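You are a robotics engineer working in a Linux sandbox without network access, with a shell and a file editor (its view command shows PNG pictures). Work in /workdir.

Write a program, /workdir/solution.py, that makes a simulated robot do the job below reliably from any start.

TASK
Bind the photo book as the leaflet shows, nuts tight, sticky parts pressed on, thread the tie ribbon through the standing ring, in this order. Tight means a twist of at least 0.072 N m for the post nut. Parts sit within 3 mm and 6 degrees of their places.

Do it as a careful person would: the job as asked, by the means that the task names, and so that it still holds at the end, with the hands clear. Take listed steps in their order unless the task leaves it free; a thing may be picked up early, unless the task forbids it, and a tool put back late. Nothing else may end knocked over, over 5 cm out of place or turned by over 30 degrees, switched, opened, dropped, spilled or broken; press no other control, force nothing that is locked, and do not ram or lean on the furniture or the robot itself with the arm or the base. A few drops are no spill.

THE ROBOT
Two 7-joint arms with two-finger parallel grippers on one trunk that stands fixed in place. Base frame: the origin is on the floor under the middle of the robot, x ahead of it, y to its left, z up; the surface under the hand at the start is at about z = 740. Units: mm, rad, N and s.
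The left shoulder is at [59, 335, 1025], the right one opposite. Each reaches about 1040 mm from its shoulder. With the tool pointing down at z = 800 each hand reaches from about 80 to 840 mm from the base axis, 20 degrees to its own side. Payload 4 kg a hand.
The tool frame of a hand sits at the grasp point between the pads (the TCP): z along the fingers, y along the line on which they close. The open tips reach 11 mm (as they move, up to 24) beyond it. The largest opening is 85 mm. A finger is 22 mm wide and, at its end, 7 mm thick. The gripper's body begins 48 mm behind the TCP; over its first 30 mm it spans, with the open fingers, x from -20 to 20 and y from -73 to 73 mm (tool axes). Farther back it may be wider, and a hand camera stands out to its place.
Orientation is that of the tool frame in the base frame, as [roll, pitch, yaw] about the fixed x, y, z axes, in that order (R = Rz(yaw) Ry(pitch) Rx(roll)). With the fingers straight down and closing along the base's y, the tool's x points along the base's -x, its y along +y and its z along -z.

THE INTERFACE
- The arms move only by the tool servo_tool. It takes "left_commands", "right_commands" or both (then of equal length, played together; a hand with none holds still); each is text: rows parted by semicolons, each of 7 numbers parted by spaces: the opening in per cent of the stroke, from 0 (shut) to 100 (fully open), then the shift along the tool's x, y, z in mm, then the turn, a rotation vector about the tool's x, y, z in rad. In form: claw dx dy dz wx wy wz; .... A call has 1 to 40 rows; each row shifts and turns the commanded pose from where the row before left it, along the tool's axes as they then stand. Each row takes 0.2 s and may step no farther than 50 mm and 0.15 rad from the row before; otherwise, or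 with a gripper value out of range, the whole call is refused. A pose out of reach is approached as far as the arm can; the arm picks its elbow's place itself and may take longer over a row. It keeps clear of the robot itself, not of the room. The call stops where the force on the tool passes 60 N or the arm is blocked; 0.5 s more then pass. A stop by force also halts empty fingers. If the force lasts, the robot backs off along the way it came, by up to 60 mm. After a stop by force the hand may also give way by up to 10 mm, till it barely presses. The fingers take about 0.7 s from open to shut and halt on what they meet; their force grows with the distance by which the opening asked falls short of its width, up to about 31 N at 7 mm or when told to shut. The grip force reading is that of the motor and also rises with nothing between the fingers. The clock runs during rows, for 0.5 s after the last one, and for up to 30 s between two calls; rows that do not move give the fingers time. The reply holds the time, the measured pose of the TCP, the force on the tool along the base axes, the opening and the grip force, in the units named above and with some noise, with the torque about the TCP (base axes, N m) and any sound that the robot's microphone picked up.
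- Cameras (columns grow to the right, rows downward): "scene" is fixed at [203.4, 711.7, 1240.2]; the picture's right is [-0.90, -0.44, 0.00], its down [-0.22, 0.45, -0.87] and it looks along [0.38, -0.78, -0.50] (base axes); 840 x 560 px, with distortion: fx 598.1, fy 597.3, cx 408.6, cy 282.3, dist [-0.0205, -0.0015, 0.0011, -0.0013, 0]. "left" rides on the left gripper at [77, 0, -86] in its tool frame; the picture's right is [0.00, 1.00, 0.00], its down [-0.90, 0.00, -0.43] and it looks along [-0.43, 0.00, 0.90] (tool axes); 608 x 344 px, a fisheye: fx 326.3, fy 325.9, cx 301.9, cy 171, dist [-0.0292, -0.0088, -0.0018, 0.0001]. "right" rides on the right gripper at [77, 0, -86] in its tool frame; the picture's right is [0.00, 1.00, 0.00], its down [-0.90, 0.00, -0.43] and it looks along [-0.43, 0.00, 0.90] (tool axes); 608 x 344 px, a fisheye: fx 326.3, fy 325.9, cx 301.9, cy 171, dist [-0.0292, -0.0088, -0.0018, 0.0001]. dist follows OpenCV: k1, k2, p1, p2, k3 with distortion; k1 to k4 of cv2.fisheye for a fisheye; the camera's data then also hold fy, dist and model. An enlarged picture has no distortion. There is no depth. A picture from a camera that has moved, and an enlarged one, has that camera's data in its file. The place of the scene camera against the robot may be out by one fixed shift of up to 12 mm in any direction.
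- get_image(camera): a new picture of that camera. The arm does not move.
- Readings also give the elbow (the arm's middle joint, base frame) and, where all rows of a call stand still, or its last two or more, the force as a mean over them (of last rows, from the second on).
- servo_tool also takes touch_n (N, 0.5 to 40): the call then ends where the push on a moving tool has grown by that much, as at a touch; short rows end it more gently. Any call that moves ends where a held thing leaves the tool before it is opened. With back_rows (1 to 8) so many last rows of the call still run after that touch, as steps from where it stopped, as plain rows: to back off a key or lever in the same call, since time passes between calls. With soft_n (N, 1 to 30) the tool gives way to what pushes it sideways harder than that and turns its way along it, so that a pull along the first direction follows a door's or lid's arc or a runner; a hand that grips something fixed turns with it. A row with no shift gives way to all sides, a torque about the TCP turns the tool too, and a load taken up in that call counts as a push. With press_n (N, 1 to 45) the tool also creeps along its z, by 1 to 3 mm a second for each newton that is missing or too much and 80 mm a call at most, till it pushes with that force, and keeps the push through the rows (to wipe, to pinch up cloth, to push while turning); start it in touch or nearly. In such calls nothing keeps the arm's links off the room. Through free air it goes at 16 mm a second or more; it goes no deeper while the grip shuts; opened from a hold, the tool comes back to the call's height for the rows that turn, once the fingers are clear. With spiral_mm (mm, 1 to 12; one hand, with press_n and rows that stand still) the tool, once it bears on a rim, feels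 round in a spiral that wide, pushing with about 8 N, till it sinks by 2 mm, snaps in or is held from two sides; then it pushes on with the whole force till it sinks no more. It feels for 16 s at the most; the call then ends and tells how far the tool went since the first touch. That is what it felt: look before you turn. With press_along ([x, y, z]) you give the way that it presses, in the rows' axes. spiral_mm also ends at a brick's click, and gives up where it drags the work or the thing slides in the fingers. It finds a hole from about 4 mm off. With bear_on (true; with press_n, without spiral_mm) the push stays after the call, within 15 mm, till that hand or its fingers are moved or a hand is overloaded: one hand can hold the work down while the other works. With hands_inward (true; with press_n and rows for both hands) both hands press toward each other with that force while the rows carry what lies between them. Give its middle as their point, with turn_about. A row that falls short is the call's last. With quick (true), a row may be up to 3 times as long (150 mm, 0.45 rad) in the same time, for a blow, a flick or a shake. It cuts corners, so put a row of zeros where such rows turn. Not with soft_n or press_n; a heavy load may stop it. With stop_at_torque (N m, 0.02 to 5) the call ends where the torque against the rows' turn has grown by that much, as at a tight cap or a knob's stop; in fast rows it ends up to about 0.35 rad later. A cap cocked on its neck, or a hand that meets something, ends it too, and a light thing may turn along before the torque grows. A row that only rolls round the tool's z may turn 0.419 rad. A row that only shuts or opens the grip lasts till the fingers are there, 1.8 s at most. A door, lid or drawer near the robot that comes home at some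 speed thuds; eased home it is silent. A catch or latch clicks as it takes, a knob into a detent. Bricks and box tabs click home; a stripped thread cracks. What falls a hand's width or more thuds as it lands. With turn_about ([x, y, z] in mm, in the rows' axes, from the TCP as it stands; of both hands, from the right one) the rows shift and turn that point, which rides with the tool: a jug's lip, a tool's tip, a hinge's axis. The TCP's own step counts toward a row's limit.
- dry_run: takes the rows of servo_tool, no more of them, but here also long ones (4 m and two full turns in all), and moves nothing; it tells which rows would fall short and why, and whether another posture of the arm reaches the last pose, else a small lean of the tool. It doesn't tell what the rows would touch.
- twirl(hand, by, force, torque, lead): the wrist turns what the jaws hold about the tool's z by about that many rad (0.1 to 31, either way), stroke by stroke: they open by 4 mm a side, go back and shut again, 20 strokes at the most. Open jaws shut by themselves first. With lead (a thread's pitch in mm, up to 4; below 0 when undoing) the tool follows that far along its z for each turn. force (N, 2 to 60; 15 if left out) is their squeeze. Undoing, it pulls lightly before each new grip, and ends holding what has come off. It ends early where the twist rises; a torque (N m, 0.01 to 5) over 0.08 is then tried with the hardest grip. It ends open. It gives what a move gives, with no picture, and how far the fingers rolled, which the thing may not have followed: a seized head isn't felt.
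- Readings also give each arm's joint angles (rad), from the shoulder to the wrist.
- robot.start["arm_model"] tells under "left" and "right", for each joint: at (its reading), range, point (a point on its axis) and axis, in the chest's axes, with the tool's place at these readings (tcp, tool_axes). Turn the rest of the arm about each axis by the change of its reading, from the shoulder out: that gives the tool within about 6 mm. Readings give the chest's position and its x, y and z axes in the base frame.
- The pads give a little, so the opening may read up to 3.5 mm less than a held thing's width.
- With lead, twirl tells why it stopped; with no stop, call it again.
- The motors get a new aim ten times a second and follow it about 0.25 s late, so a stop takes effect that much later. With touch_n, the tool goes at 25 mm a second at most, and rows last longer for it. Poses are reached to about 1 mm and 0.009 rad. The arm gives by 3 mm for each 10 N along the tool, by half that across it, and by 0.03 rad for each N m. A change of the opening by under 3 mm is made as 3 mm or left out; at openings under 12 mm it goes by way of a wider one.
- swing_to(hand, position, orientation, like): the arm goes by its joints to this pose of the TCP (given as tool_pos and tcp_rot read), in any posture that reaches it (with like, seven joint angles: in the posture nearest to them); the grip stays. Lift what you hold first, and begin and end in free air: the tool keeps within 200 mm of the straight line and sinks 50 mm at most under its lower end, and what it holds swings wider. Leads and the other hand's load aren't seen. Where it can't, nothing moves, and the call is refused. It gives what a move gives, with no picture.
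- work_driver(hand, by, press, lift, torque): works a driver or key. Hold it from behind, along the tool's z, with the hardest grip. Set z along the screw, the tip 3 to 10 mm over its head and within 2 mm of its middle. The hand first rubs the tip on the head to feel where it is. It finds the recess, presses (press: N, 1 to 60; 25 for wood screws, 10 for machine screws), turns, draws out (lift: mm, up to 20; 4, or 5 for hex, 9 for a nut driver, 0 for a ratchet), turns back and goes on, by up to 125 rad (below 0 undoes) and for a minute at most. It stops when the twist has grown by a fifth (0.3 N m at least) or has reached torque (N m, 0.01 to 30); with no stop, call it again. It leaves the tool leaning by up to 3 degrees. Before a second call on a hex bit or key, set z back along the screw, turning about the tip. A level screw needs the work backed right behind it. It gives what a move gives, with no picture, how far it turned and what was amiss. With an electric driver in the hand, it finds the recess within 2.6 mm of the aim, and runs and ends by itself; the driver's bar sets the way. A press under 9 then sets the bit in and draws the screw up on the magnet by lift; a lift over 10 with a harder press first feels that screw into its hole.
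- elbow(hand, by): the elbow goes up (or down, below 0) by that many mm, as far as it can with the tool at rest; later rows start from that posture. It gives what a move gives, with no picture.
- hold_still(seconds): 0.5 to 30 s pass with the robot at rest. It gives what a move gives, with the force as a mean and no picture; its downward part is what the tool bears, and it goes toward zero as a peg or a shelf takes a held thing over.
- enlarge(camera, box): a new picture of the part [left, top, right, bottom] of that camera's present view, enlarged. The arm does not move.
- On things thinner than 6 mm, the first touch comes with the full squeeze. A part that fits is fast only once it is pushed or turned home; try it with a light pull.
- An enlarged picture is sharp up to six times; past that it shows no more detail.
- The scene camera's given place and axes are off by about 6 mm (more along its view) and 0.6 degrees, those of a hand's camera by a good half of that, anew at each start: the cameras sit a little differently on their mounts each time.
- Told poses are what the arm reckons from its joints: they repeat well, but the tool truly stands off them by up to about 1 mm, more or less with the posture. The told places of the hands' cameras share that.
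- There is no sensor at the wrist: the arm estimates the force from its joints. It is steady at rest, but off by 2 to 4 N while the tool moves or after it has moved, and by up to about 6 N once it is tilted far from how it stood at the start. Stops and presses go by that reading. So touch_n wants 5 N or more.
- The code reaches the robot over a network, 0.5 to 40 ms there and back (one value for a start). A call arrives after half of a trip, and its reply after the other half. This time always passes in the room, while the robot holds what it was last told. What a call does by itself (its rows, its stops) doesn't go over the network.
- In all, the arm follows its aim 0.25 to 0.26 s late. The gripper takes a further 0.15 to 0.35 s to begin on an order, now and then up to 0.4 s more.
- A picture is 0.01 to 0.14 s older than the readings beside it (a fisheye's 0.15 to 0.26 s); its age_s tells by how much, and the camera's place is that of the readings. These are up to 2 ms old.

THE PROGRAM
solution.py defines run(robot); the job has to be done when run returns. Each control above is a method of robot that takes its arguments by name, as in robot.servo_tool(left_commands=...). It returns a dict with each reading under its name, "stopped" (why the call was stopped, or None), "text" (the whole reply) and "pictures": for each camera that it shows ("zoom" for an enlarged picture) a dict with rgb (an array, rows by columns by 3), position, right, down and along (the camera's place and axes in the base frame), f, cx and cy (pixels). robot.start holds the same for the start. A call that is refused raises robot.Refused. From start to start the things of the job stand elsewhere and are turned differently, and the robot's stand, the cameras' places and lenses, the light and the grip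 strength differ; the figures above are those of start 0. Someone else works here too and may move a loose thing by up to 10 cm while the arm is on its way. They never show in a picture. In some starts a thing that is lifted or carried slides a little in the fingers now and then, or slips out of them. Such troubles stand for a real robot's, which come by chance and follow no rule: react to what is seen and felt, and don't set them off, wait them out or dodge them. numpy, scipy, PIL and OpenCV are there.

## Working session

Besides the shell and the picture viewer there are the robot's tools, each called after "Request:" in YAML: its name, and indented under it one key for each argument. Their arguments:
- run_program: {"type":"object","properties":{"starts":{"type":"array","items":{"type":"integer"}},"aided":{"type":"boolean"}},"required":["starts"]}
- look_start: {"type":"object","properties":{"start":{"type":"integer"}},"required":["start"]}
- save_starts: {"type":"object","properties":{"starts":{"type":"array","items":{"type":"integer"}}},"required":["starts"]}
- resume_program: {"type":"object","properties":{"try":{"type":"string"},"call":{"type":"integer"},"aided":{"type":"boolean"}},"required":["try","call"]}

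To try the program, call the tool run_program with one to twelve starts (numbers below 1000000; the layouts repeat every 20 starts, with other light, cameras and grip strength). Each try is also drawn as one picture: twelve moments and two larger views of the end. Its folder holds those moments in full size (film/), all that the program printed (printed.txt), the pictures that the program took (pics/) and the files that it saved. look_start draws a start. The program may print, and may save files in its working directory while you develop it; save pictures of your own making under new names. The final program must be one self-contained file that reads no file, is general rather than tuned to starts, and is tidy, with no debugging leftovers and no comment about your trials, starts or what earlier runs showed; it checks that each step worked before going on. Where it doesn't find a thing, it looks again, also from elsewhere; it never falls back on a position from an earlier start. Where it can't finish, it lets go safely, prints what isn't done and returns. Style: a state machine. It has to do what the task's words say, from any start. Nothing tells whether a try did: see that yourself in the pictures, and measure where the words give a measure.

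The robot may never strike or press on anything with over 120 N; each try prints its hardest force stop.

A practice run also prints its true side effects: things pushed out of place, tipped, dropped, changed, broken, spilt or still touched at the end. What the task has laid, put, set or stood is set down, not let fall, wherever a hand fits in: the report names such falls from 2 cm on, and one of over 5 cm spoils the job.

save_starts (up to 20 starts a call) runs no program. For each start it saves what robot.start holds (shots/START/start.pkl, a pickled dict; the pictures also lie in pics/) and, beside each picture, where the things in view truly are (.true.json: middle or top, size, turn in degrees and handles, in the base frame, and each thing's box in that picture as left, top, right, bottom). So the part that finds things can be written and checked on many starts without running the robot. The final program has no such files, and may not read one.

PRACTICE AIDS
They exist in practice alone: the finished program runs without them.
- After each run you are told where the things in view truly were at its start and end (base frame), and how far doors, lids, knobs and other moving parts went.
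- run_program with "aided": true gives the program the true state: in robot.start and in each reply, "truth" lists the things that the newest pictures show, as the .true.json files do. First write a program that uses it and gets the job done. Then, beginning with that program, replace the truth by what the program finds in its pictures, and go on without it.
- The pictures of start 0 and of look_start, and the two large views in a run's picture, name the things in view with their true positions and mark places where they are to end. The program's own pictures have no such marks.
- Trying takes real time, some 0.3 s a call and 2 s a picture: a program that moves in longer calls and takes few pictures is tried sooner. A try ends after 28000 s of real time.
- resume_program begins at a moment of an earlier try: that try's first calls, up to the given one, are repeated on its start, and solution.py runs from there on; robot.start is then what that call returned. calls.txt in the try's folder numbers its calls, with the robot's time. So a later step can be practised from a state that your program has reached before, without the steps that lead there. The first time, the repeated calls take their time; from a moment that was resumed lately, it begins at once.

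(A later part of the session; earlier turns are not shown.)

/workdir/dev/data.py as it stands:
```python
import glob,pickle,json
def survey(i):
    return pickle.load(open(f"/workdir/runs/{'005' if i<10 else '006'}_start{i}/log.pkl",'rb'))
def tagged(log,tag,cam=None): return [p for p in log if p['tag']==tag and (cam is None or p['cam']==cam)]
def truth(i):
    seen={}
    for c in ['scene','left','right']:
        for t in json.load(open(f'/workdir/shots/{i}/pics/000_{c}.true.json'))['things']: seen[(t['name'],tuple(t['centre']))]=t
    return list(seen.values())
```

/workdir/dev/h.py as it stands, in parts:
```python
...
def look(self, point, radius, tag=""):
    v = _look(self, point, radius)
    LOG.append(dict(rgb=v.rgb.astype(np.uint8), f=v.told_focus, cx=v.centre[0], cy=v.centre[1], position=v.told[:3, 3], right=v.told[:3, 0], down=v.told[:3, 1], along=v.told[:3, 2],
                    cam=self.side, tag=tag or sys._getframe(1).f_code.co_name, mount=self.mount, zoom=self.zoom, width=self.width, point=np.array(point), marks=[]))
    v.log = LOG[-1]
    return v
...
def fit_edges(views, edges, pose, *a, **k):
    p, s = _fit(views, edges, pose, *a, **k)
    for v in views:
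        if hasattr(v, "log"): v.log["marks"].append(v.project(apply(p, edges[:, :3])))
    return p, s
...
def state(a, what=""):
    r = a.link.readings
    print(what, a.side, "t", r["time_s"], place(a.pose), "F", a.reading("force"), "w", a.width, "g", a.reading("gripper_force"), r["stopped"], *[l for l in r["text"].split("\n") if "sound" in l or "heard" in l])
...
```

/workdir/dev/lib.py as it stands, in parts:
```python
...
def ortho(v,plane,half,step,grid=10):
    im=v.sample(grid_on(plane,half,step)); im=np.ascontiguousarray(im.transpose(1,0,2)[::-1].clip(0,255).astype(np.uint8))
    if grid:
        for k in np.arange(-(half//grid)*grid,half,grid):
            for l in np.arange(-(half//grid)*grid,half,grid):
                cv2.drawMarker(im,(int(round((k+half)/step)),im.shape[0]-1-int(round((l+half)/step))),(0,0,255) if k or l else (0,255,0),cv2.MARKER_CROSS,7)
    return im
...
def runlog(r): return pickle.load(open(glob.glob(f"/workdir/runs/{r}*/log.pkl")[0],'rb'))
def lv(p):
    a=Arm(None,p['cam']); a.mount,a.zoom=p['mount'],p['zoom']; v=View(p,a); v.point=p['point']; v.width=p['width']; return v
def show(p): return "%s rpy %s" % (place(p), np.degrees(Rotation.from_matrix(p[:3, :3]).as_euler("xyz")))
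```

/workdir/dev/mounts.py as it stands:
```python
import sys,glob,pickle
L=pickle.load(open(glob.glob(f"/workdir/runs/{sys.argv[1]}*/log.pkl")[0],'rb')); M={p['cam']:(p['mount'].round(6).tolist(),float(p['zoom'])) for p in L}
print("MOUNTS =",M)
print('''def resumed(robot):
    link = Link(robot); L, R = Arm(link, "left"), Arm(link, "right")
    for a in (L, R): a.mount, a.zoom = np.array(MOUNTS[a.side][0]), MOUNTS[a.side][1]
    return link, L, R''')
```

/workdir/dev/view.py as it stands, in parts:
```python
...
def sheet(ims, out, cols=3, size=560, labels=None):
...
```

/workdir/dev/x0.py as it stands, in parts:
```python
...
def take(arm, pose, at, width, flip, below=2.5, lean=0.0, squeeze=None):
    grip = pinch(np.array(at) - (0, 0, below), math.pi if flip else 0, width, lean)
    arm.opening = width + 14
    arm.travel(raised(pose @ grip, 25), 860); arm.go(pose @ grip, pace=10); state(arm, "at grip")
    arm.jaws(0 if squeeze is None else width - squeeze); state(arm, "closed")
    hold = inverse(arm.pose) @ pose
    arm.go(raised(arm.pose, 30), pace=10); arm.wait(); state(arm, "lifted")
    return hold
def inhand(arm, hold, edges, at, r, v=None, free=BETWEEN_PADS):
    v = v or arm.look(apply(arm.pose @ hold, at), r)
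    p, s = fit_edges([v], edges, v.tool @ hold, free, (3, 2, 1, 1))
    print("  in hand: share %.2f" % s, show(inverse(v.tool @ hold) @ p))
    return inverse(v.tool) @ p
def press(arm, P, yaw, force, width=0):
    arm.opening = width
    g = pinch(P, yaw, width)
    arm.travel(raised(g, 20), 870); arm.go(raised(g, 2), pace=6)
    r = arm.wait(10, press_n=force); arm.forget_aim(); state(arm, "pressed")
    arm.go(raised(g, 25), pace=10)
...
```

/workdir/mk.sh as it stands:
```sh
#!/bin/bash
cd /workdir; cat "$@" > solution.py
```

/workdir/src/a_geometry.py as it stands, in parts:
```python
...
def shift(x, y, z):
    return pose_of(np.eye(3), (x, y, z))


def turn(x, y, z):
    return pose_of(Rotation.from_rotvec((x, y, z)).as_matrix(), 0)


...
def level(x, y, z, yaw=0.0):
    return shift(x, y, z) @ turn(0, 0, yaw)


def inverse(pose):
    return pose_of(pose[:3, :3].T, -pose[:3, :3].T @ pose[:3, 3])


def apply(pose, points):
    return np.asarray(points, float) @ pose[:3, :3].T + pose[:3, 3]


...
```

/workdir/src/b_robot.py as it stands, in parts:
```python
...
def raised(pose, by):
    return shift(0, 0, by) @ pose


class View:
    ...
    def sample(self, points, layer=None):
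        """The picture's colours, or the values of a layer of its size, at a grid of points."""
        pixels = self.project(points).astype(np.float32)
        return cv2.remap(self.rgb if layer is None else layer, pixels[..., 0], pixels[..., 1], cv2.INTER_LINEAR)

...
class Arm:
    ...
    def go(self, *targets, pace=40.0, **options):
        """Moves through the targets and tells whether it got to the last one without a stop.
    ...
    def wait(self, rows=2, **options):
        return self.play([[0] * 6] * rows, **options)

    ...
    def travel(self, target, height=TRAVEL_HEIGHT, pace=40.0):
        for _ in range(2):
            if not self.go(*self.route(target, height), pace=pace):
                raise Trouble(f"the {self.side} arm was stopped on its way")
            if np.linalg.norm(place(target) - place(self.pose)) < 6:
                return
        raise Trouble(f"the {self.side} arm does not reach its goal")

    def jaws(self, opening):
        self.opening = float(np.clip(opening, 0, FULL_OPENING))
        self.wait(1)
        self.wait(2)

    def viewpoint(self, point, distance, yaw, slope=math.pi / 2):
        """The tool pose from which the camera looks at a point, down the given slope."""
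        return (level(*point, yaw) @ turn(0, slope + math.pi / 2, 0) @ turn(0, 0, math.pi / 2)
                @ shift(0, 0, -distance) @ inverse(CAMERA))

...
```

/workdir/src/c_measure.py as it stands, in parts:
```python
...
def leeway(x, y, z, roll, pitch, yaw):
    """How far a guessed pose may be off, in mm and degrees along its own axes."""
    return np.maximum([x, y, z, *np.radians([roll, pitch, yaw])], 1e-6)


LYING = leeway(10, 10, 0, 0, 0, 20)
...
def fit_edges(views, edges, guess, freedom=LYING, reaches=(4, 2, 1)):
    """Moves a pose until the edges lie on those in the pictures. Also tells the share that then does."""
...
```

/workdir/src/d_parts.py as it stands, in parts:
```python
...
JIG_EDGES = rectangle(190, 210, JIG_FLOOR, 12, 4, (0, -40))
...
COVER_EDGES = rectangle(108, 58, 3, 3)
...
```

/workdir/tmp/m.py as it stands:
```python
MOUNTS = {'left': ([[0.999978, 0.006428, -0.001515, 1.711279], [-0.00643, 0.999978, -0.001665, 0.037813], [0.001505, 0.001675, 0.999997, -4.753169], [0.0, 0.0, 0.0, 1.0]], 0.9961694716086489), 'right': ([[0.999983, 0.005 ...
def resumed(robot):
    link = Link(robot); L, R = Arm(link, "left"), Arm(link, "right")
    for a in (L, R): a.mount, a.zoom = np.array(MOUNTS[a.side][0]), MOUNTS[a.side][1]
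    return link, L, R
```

View /workdir/tmp/a.png

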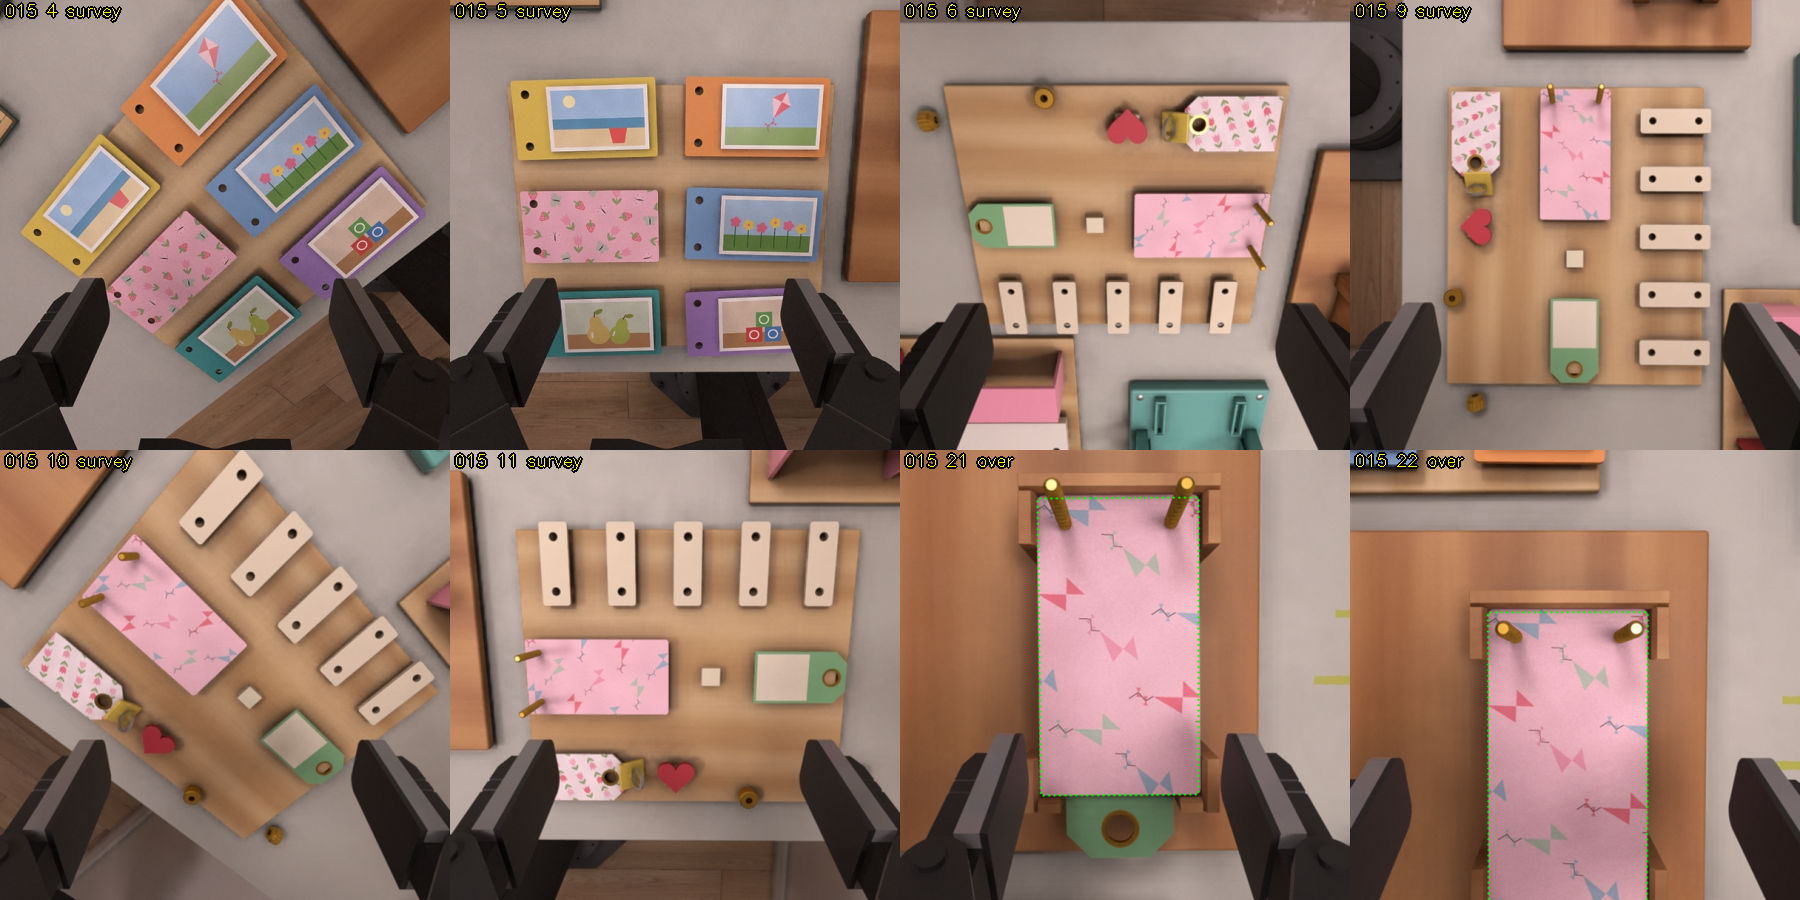

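```bash
cd /workdir; sed -i 's/v.log\["marks"\].append(v.project(apply(p, edges\[:, :3\])))/v.log["marks"].append(v.project(apply(p, (edges(apply(inverse(p), v.eye)) if callable(edges) else edges)[:, :3])))/' dev/h.py
python3 dev/mounts.py 015 > tmp/m.py; grep enlarge runs/015*/calls.txt | sed -n '17p'
cat > dev/x2.py <<'E'
def side(R, jig):
    P = apply(jig, (10, -29, 0)); R.travel(R.viewpoint(P, 230, 0, math.radians(3)), 900); R.wait()
    for x in (-28, 10, 62): R.look(apply(jig, (x, -25, 0)), 20)
@dev
def run(robot):
    link, L, R = resumed(robot)
    jig = level(634.85, -94.3, 790, math.radians(-89.5))
    side(R, jig)
    p = level(551.85, -281.9, 754, math.radians(-89.4))
    hold = take(R, p, (-44, 0, 15), 43, False, below=0)
    hold = inhand(R, hold, COVER_EDGES, (0, 0, 0), 70, free=leeway(2,1,1,0.3,1,3))
    goal = jig @ inverse(hold)
    R.travel(raised(goal, 25), 870); [R.go(raised(goal, h), pace=5) for h in (16, 13, 10, 3)]; state(R); R.jaws(55); R.go(raised(R.pose, 50), pace=10)
    side(R, jig)
    press(R, apply(jig, (30, 0, 3)), -math.pi / 2, 25)
    side(R, jig)
E
./mk.sh src/*.py dev/h.py dev/x0.py tmp/m.py dev/x2.py
```

```text
65 93.1 s enlarge
```

Request:
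resume_program:
  try: "015_start5"
  call: 65

```text
start 5: the program ran to its end; ended at 140 s after 34 calls; force stops 0; side effects: none; picture: runs/016_start5/film.png
truly, at the start (base frame, mm): green cover tag middle [552.0, -437.0, 755.0], turned -90.0 degrees; back cover middle [552.0, -282.0, 773.0], turned -90.0 degrees; blue photo page middle [540.0, 82.0, 756.0], turned -92.0 degrees; spacer strip middle [635.0, -254.0, 755.0], turned -90.0 degrees; yellow photo page middle [622.0, 213.0, 756.0], turned -89.0 degrees; spacer strip middle [635.0, -302.0, 755.0], turned -90.0 degrees; purple photo page middle [457.0, 82.0, 756.0], turned -88.0 degrees; spacer strip middle [635.0, -350.0, 755.0], turned -90.0 degrees; orange photo page middle [623.0, 83.0, 756.0], turned -91.0 degrees; spacer strip middle [635.0, -398.0, 755.0], turned -90.0 degrees; teal photo page middle [456.0, 212.0, 756.0], turned -89.0 degrees; spacer strip middle [635.0, -446.0, 755.0], turned -90.0 degrees; front cover middle [539.0, 212.0, 755.0], turned -90.0 degrees; white cover tag middle [469.0, -265.0, 755.0], turned -90.0 degrees; heart sticker middle [470.0, -342.0, 756.0], turned -90.0 degrees; standing ring middle [471.0, -311.0, 760.0], turned 2.0 degrees
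truly, at the end (base frame, mm): green cover tag middle [635.0, -140.0, 789.0], turned -89.0 degrees; back cover middle [635.0, -95.0, 809.0], turned -90.0 degrees; blue photo page middle [540.0, 82.0, 756.0], turned -92.0 degrees; spacer strip middle [635.0, -254.0, 755.0], turned -90.0 degrees; yellow photo page middle [622.0, 213.0, 756.0], turned -89.0 degrees; spacer strip middle [635.0, -302.0, 755.0], turned -90.0 degrees; purple photo page middle [457.0, 82.0, 756.0], turned -88.0 degrees; spacer strip middle [635.0, -350.0, 755.0], turned -90.0 degrees; orange photo page middle [623.0, 83.0, 756.0], turned -91.0 degrees; spacer strip middle [635.0, -398.0, 755.0], turned -90.0 degrees; teal photo page middle [456.0, 212.0, 756.0], turned -89.0 degrees; spacer strip middle [635.0, -446.0, 755.0], turned -90.0 degrees; front cover middle [539.0, 212.0, 755.0], turned -90.0 degrees; white cover tag middle [469.0, -265.0, 755.0], turned -90.0 degrees; heart sticker middle [470.0, -342.0, 756.0], turned -90.0 degrees; standing ring middle [471.0, -311.0, 760.0], turned 1.0 degrees
```

```bash
cd /workdir; cat runs/016*/out.txt | tail -4; cat > tmp/t.py <<'E'
exec(open('/workdir/dev/lib.py').read())
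L=[p for p in runlog('016') if p['tag']=='side']; ims=[]
jig=level(634.85, -94.3, 790, math.radians(-89.5))
for k,p in enumerate(L):
    x=(-28,10,62)[k%3]; im=ortho(lv(p),jig@shift(x,-22,1)@turn(math.pi/2,0,0),15,0.05,0); im=np.ascontiguousarray(np.clip(255*(im[160:440]/255.)**0.6,0,255).astype(np.uint8))
    for z in range(-4,7): cv2.line(im,(0,140-(z-1)*20),(30 if z else 80,140-(z-1)*20),(0,255,255),1); cv2.line(im,(570,140-(z-1)*20),(600,140-(z-1)*20),(0,255,255),1)
    ims.append(im)
sheet(ims,'/workdir/tmp/a.png',3,601)
E
python3 tmp/t.py
```

```text
lifted right t 109.2 [ 552.4 -238.3  822.1] F [-0.3, 0.9, -0.6] w 42.2 g 43.0 None
  in hand: share 0.66 [ 0.14  0.23 -0.28] rpy [-0.06 -0.19 -0.11]
 right t 115.9 [634.8 -50.8 831.2] F [1.0, 0.4, 0.3] w 42.2 g 42.6 None
pressed right t 133.1 [ 635.8 -124.5  816.9] F [-7.9, -2.4, 25.5] w 0.0 g 33.3 None
```

View /workdir/tmp/a.png

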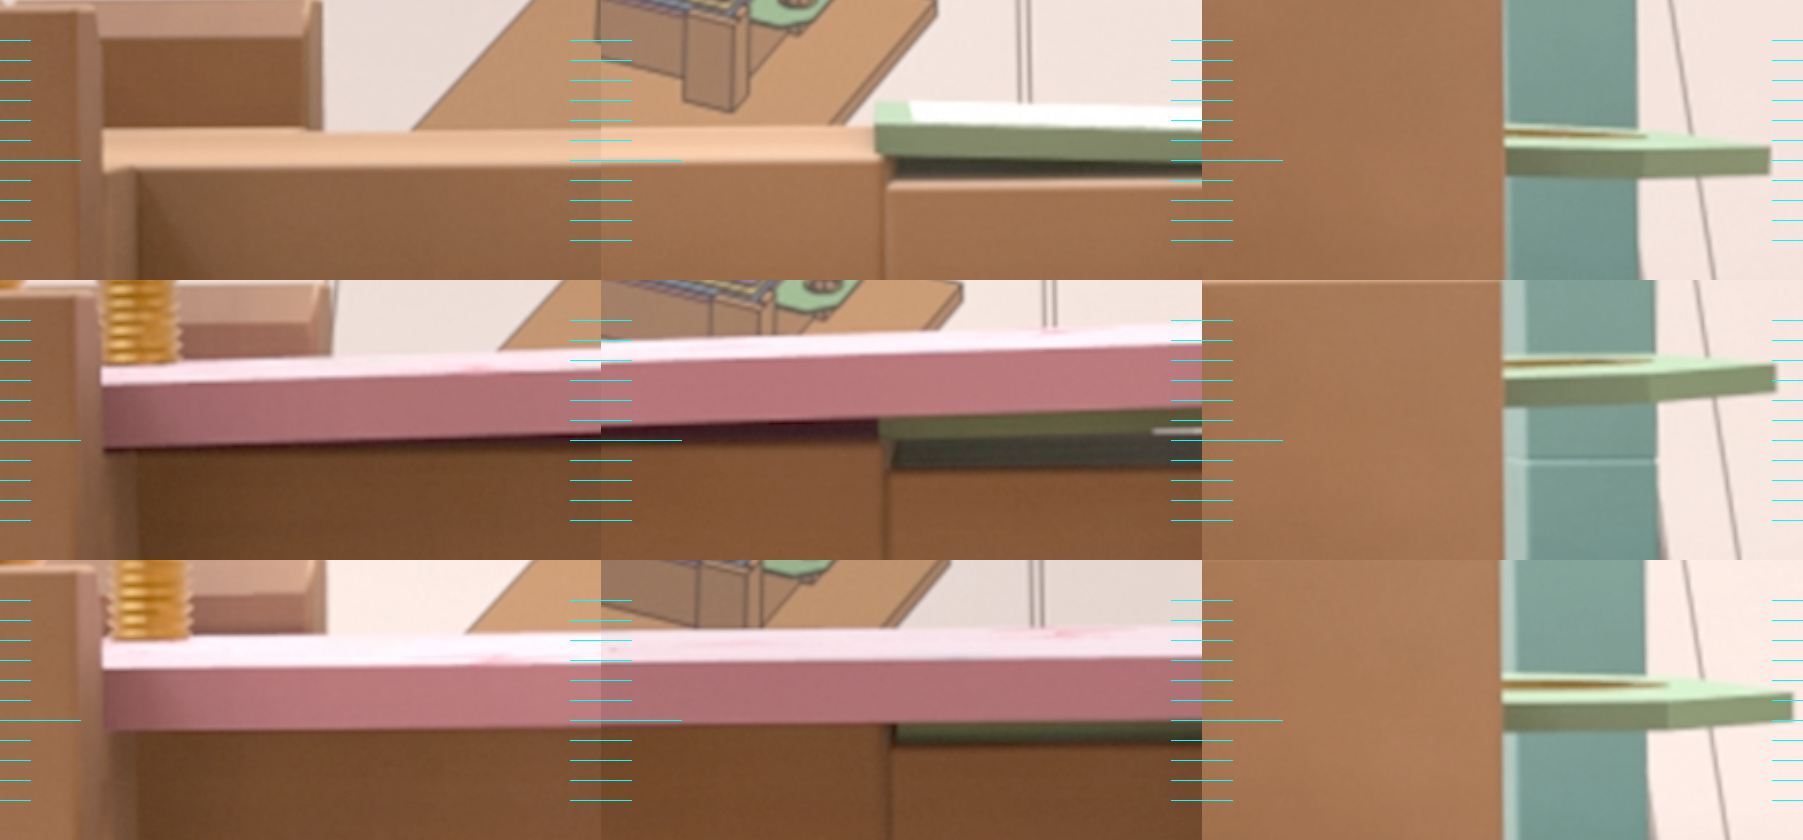

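```bash
cd /workdir
cat > tmp/t.py <<'E'
exec(open('/workdir/dev/lib.py').read())
for r in ('011','015'):
    v=lv(runlog(r)[12]); j=level(634.85,-94.3,790,math.radians(-89.6))
    j,s=fit_edges([v],JIG_EDGES,j,LYING,(3,1.5,1.5)); print(show(j),s)
    for name,P,n in (('+x',(95,-40),(1,0)),('-x',(-95,-40),(-1,0)),('+y',(0,65),(0,1)),('-y',(0,-145),(0,-1))):
        o=np.arange(-3,3.01,0.5); t=np.linspace(-50,50,40); n=np.array(n); pts=np.array(P)+o[None,:,None]*n+t[:,None,None]*np.array([-n[1],n[0]])
        c=v.sample(apply(j,np.concatenate([pts,np.full((40,len(o),1),-38.)],2))).mean(0); print(name,c[:,0].round().astype(int),c[:,2].round().astype(int))
E
python3 tmp/t.py
```

```text
[634.86 -94.39 790.  ] rpy [  0.     0.   -89.67] 0.355
+x [149 150 149 141 129 119 114 112 112 113 117 123 127] [ 69  69  69  66  65  71  81  90  95  97 101 105 110]
-x [174 175 174 166 153 149 153 152 151 153 155 156 156] [ 89  89  88  84  82  94 117 128 131 134 136 137 137]
+y [171 171 170 163 155 159 167 167 165 165 166 168 170] [ 81  81  80  77  82 105 132 142 144 145 146 147 149]
-y [140 139 136 129 118 114 117 117 116 117 119 121 122] [ 60  59  58  56  57  68  87  97 100 102 103 104 105]
[634.81 -94.18 790.  ] rpy [  0.     0.   -89.38] 0.27
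+x [150 151 150 142 129 116 109 106 107 110 114 120 126] [ 69  70  70  67  66  70  78  86  91  94  98 103 109]
-x [174 174 173 166 152 149 153 152 151 151 152 154 156] [ 89  89  88  84  81  97 118 128 131 132 133 135 137]
+y [170 171 169 161 153 159 167 166 165 165 167 169 170] [ 81  81  80  77  83 109 133 142 144 145 147 148 149]
-y [141 140 137 130 119 114 118 118 117 118 120 121 123] [ 60  60  59  57  57  69  88  98 101 103 104 105 106]
```

```bash
cd /workdir; ls; ls src dev tmp runs; cat mk.sh
```

```text
dev
mk.sh
pics
runs
shots
solution.py
src
start0
tmp
dev:
cal0.py
cam.py
data.py
e1.py
e2.py
e3.py
e4.py
e5.py
h.py
lib.py
mounts.py
view.py
vl.py
vm.py
x0.py
x1.py
x2.py
xlib.py

runs:
002_start3
003_start3
004_start0
004_start1
005_start0
005_start1
005_start2
005_start3
005_start4
005_start5
005_start6
005_start7
005_start8
005_start9
006_start10
006_start11
006_start12
006_start13
006_start14
006_start15
006_start16
006_start17
006_start18
006_start19
007_start1
008_start1
009_start1
010_start1
011_start5
012_start5
013_start5
014_start5
015_start5
016_start5

src:
a_geometry.py
b_robot.py
c_measure.py
d_parts.py

tmp:
a.png
b.png
m.py
mounts.pkl
sc0.png
sc1.png
sc2.png
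sc3.png
sc4.png
t.py
v1.py
#!/bin/bash
cd /workdir; cat "$@" > solution.py
```

```bash
cd /workdir; cat src/a_geometry.py src/b_robot.py
```

```text
"""Binds the photo book as its leaflet shows and threads the tie ribbon through the standing ring.

Lengths are in mm, angles in rad and forces in N. A pose is a 4 x 4 matrix in the base frame.
"""
import itertools
import math

import cv2
import numpy as np
from scipy import ndimage, optimize
from scipy.spatial.transform import Rotation

TABLE = 740.0
UP = np.array([0.0, 0.0, 1.0])


# ---------------------------------------------------------------- poses

def unit(vector):
    return vector / np.linalg.norm(vector, axis=-1, keepdims=True)


def pose_of(axes, origin):
    pose = np.eye(4)
    pose[:3, :3], pose[:3, 3] = axes, origin
    return pose


def shift(x, y, z):
    return pose_of(np.eye(3), (x, y, z))


def turn(x, y, z):
    return pose_of(Rotation.from_rotvec((x, y, z)).as_matrix(), 0)


def nudge(six):
    """The pose for a shift and a rotation vector."""
    return pose_of(Rotation.from_rotvec(six[3:]).as_matrix(), six[:3])


def level(x, y, z, yaw=0.0):
    return shift(x, y, z) @ turn(0, 0, yaw)


def inverse(pose):
    return pose_of(pose[:3, :3].T, -pose[:3, :3].T @ pose[:3, 3])


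def apply(pose, points):
    return np.asarray(points, float) @ pose[:3, :3].T + pose[:3, 3]


def place(pose):
    return pose[:3, 3].copy()


def heading(pose):
    return math.atan2(pose[1, 0], pose[0, 0])


def tilt(pose):
    return math.acos(min(1.0, abs(pose[2, 2])))


def wrap(angle, period=2 * math.pi):
    return (angle + period / 2) % period - period / 2


def gap(a, b):
    """The level distance between two points."""
    return math.hypot(a[0] - b[0], a[1] - b[1])


def rotation_between(start, end):
    """The rotation vector, in the base axes, that turns one pose into another."""
    return Rotation.from_matrix(end[:3, :3] @ start[:3, :3].T).as_rotvec()


# ---------------------------------------------------------------- arms and cameras

FINGERS_DOWN = turn(0, math.pi, 0)
CAMERA = shift(77, 0, -86) @ turn(0, -math.atan2(0.43, 0.90), 0) @ turn(0, 0, math.pi / 2)
FISHEYE_SIZE = np.array([608, 344])
FISHEYE_FOCUS = 326.0
FULL_OPENING = 85.0
WRIST_BEHIND_TOOL = 310.0
WRIST_REACH = 712.0
TRAVEL_HEIGHT = 900.0


class Trouble(Exception):
    """A step has not worked."""


def tip_reach(width):
    """How far the finger tips reach beyond the tool's origin at an opening."""
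    return math.sqrt(57.15 ** 2 - (width / 2 - 5.87) ** 2) - 32.84


def pinch(point, yaw, width, lean=0.0):
    """The tool pose with the finger tips' lowest corner level with a point.

    At yaw 0 the jaws close along y and the camera is on the -x side. A lean turns the tool about
    the closing line, and a positive one lifts the camera.
    """
    corner = 11 * abs(math.sin(lean))
    return (level(*point, yaw) @ shift(-np.sign(lean) * min(corner, 3.0) * 2, 0, corner) @ FINGERS_DOWN
            @ turn(0, lean, 0) @ shift(0, 0, -tip_reach(width)))


def raised(pose, by):
    return shift(0, 0, by) @ pose


class View:
    """An enlarged picture of a hand camera, with the means to relate it to the room."""

    def __init__(self, picture, arm):
        self.rgb = picture["rgb"].astype(np.float32)
        self.centre = np.array([picture["cx"], picture["cy"]])
        self.told_focus = picture["f"]
        left, _, right = np.linalg.svd(np.array([picture["right"], picture["down"], picture["along"]]).T)
        self.told = pose_of(left @ right, picture["position"])
        self.arm = arm
        self.tool = self.told @ inverse(CAMERA)

    @property
    def pose(self):
        return self.told @ self.arm.mount

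    @property
    def focus(self):
        return self.told_focus * self.arm.zoom

    @property
    def eye(self):
        return place(self.pose)

    def project(self, points):
        local = apply(inverse(self.pose), points)
        return local[..., :2] / np.maximum(local[..., 2:], 1.0) * self.focus + self.centre

    def shows(self, points):
        pixels = self.project(points)
        return ((pixels > 1) & (pixels < np.array(self.rgb.shape[1::-1]) - 2)).all(-1)

    def sample(self, points, layer=None):
        """The picture's colours, or the values of a layer of its size, at a grid of points."""
        pixels = self.project(points).astype(np.float32)
        return cv2.remap(self.rgb if layer is None else layer, pixels[..., 0], pixels[..., 1], cv2.INTER_LINEAR)

    def rays(self, pixels):
        flat = (np.asarray(pixels, float) - self.centre) / self.focus
        return unit(np.concatenate([flat, np.ones_like(flat[..., :1])], -1)) @ self.pose[:3, :3].T

    def on_plane(self, pixels, z):
        rays = self.rays(pixels)
        return self.eye + rays * ((z - self.eye[2]) / rays[..., 2:])


class Link:
    """The robot together with its latest readings."""

    def __init__(self, robot):
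        self.robot, self.readings = robot, robot.start

    def call(self, control, **arguments):
        try:
            reply = getattr(self.robot, control)(**arguments)
        except self.robot.Refused as refusal:
            raise Trouble(f"{control} was refused: {refusal}") from refusal
        if "left_tool_pos" in reply:
            self.readings = reply
        return reply


class Arm:
    """One arm with its gripper and its camera."""

    def __init__(self, link, side):
        self.link, self.side = link, side
        self.sign = 1 if side == "left" else -1
        self.opening = FULL_OPENING
        self.mount, self.zoom = np.eye(4), 1.0
        self.aim, self.averaged = None, 0

    def reading(self, name):
        return self.link.readings[f"{self.side}_{name}"]

    @property
    def pose(self):
        return pose_of(Rotation.from_euler("xyz", self.reading("tcp_rot")).as_matrix(), self.reading("tool_pos"))

    @property
    def width(self):
        return self.reading("gripper_width")

    def wound(self, pose):
        """A tool pose's yaw, counted within the range that this arm's wrist can turn through."""
        middle = self.sign * math.radians(140)
        return middle + wrap(math.atan2(-pose[0, 1], pose[1, 1]) - middle)

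    def stretch(self, pose):
        """How much farther from the shoulder the wrist would be than it can comfortably go."""
        wrist = apply(pose, (0, 0, -WRIST_BEHIND_TOOL))
        return np.linalg.norm(wrist - (59, self.sign * 335, 1025)) - WRIST_REACH

    def rows(self, targets, pace, swivel=0.14):
        """Rows that lead from the pose now aimed at straight through the targets."""
        rows, start = [], self.pose if self.aim is None else self.aim
        for target in targets:
            step, rotation = place(target) - place(start), start[:3, :3].T @ rotation_between(start, target)
            count = max(1, math.ceil(max(np.linalg.norm(step) / pace, np.linalg.norm(rotation) / swivel)))
            for done in range(count):
                axes = start[:3, :3] @ Rotation.from_rotvec(rotation * done / count).as_matrix()
                rows.append([*(axes.T @ step / count), *(rotation / count)])
            start = target
        return rows

    def commands(self, rows):
        claw = 100 * self.opening / FULL_OPENING
        return {f"{self.side}_commands": ";".join(" ".join(f"{v:.4f}" for v in (claw, *row)) for row in rows)}

    def play(self, rows, **options):
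        for first in range(0, len(rows), 40):
            reply = self.link.call("servo_tool", **self.commands(rows[first:first + 40]), **options)
            if reply["stopped"]:
                break
        return reply

    def go(self, *targets, pace=40.0, **options):
        """Moves through the targets and tells whether it got to the last one without a stop.

        Rows count from the pose that the arm aims at, which it misses by a little each time. So
        that aim is kept track of, and averaged with the readings.
        """
        stopped = self.play(self.rows(targets, pace) + [[0] * 6], **options)["stopped"]
        miss = np.r_[place(self.pose) - place(targets[-1]), rotation_between(targets[-1], self.pose)]
        if stopped or np.linalg.norm(miss[:3]) > 1.5:
            self.forget_aim()
        else:
            self.averaged = min(self.averaged + 1, 10)
            self.aim = shift(*place(targets[-1])) @ nudge(miss / self.averaged) @ pose_of(targets[-1][:3, :3], 0)
        return not stopped

    def forget_aim(self):
        self.aim, self.averaged = None, 0

    def wait(self, rows=2, **options):
        return self.play([[0] * 6] * rows, **options)

    def route(self, target, height):
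        """The waypoints to a pose: up, across with the wrist turning the way it can, and down."""
        start = self.pose
        first, last = raised(start, max(0, height - start[2, 3])), raised(target, max(0, height - target[2, 3]))
        swing = self.wound(target) - self.wound(start)
        if abs(swing) < 2.0:
            return [first, last, target]
        between = [level(*(place(first) + share * (place(last) - place(first))), self.wound(start) + share * swing)
                   @ FINGERS_DOWN for share in (1 / 3, 2 / 3)]
        return [first, *between, last, target]

    def travel(self, target, height=TRAVEL_HEIGHT, pace=40.0):
        for _ in range(2):
            if not self.go(*self.route(target, height), pace=pace):
                raise Trouble(f"the {self.side} arm was stopped on its way")
            if np.linalg.norm(place(target) - place(self.pose)) < 6:
                return
        raise Trouble(f"the {self.side} arm does not reach its goal")

    def jaws(self, opening):
        self.opening = float(np.clip(opening, 0, FULL_OPENING))
        self.wait(1)
        self.wait(2)

    def viewpoint(self, point, distance, yaw, slope=math.pi / 2):
        """The tool pose from which the camera looks at a point, down the given slope."""
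        return (level(*point, yaw) @ turn(0, slope + math.pi / 2, 0) @ turn(0, 0, math.pi / 2)
                @ shift(0, 0, -distance) @ inverse(CAMERA))

    def look(self, point, radius):
        """An enlarged picture of what lies within a radius of a point."""
        local = apply(inverse(self.pose @ CAMERA @ self.mount), point)
        aside = np.linalg.norm(local[:2]) + 1e-9
        middle = FISHEYE_SIZE / 2 + FISHEYE_FOCUS * math.atan2(aside, local[2]) * local[:2] / aside
        half = np.clip(FISHEYE_FOCUS * math.atan2(radius, np.linalg.norm(local)), 45, FISHEYE_SIZE[1] / 2)
        middle = np.clip(middle, half, FISHEYE_SIZE - half)
        box = [int(v) for v in (*(middle - half), *(middle + half))]
        return View(self.link.call("enlarge", camera=self.side, box=box)["pictures"]["zoom"], self)
```

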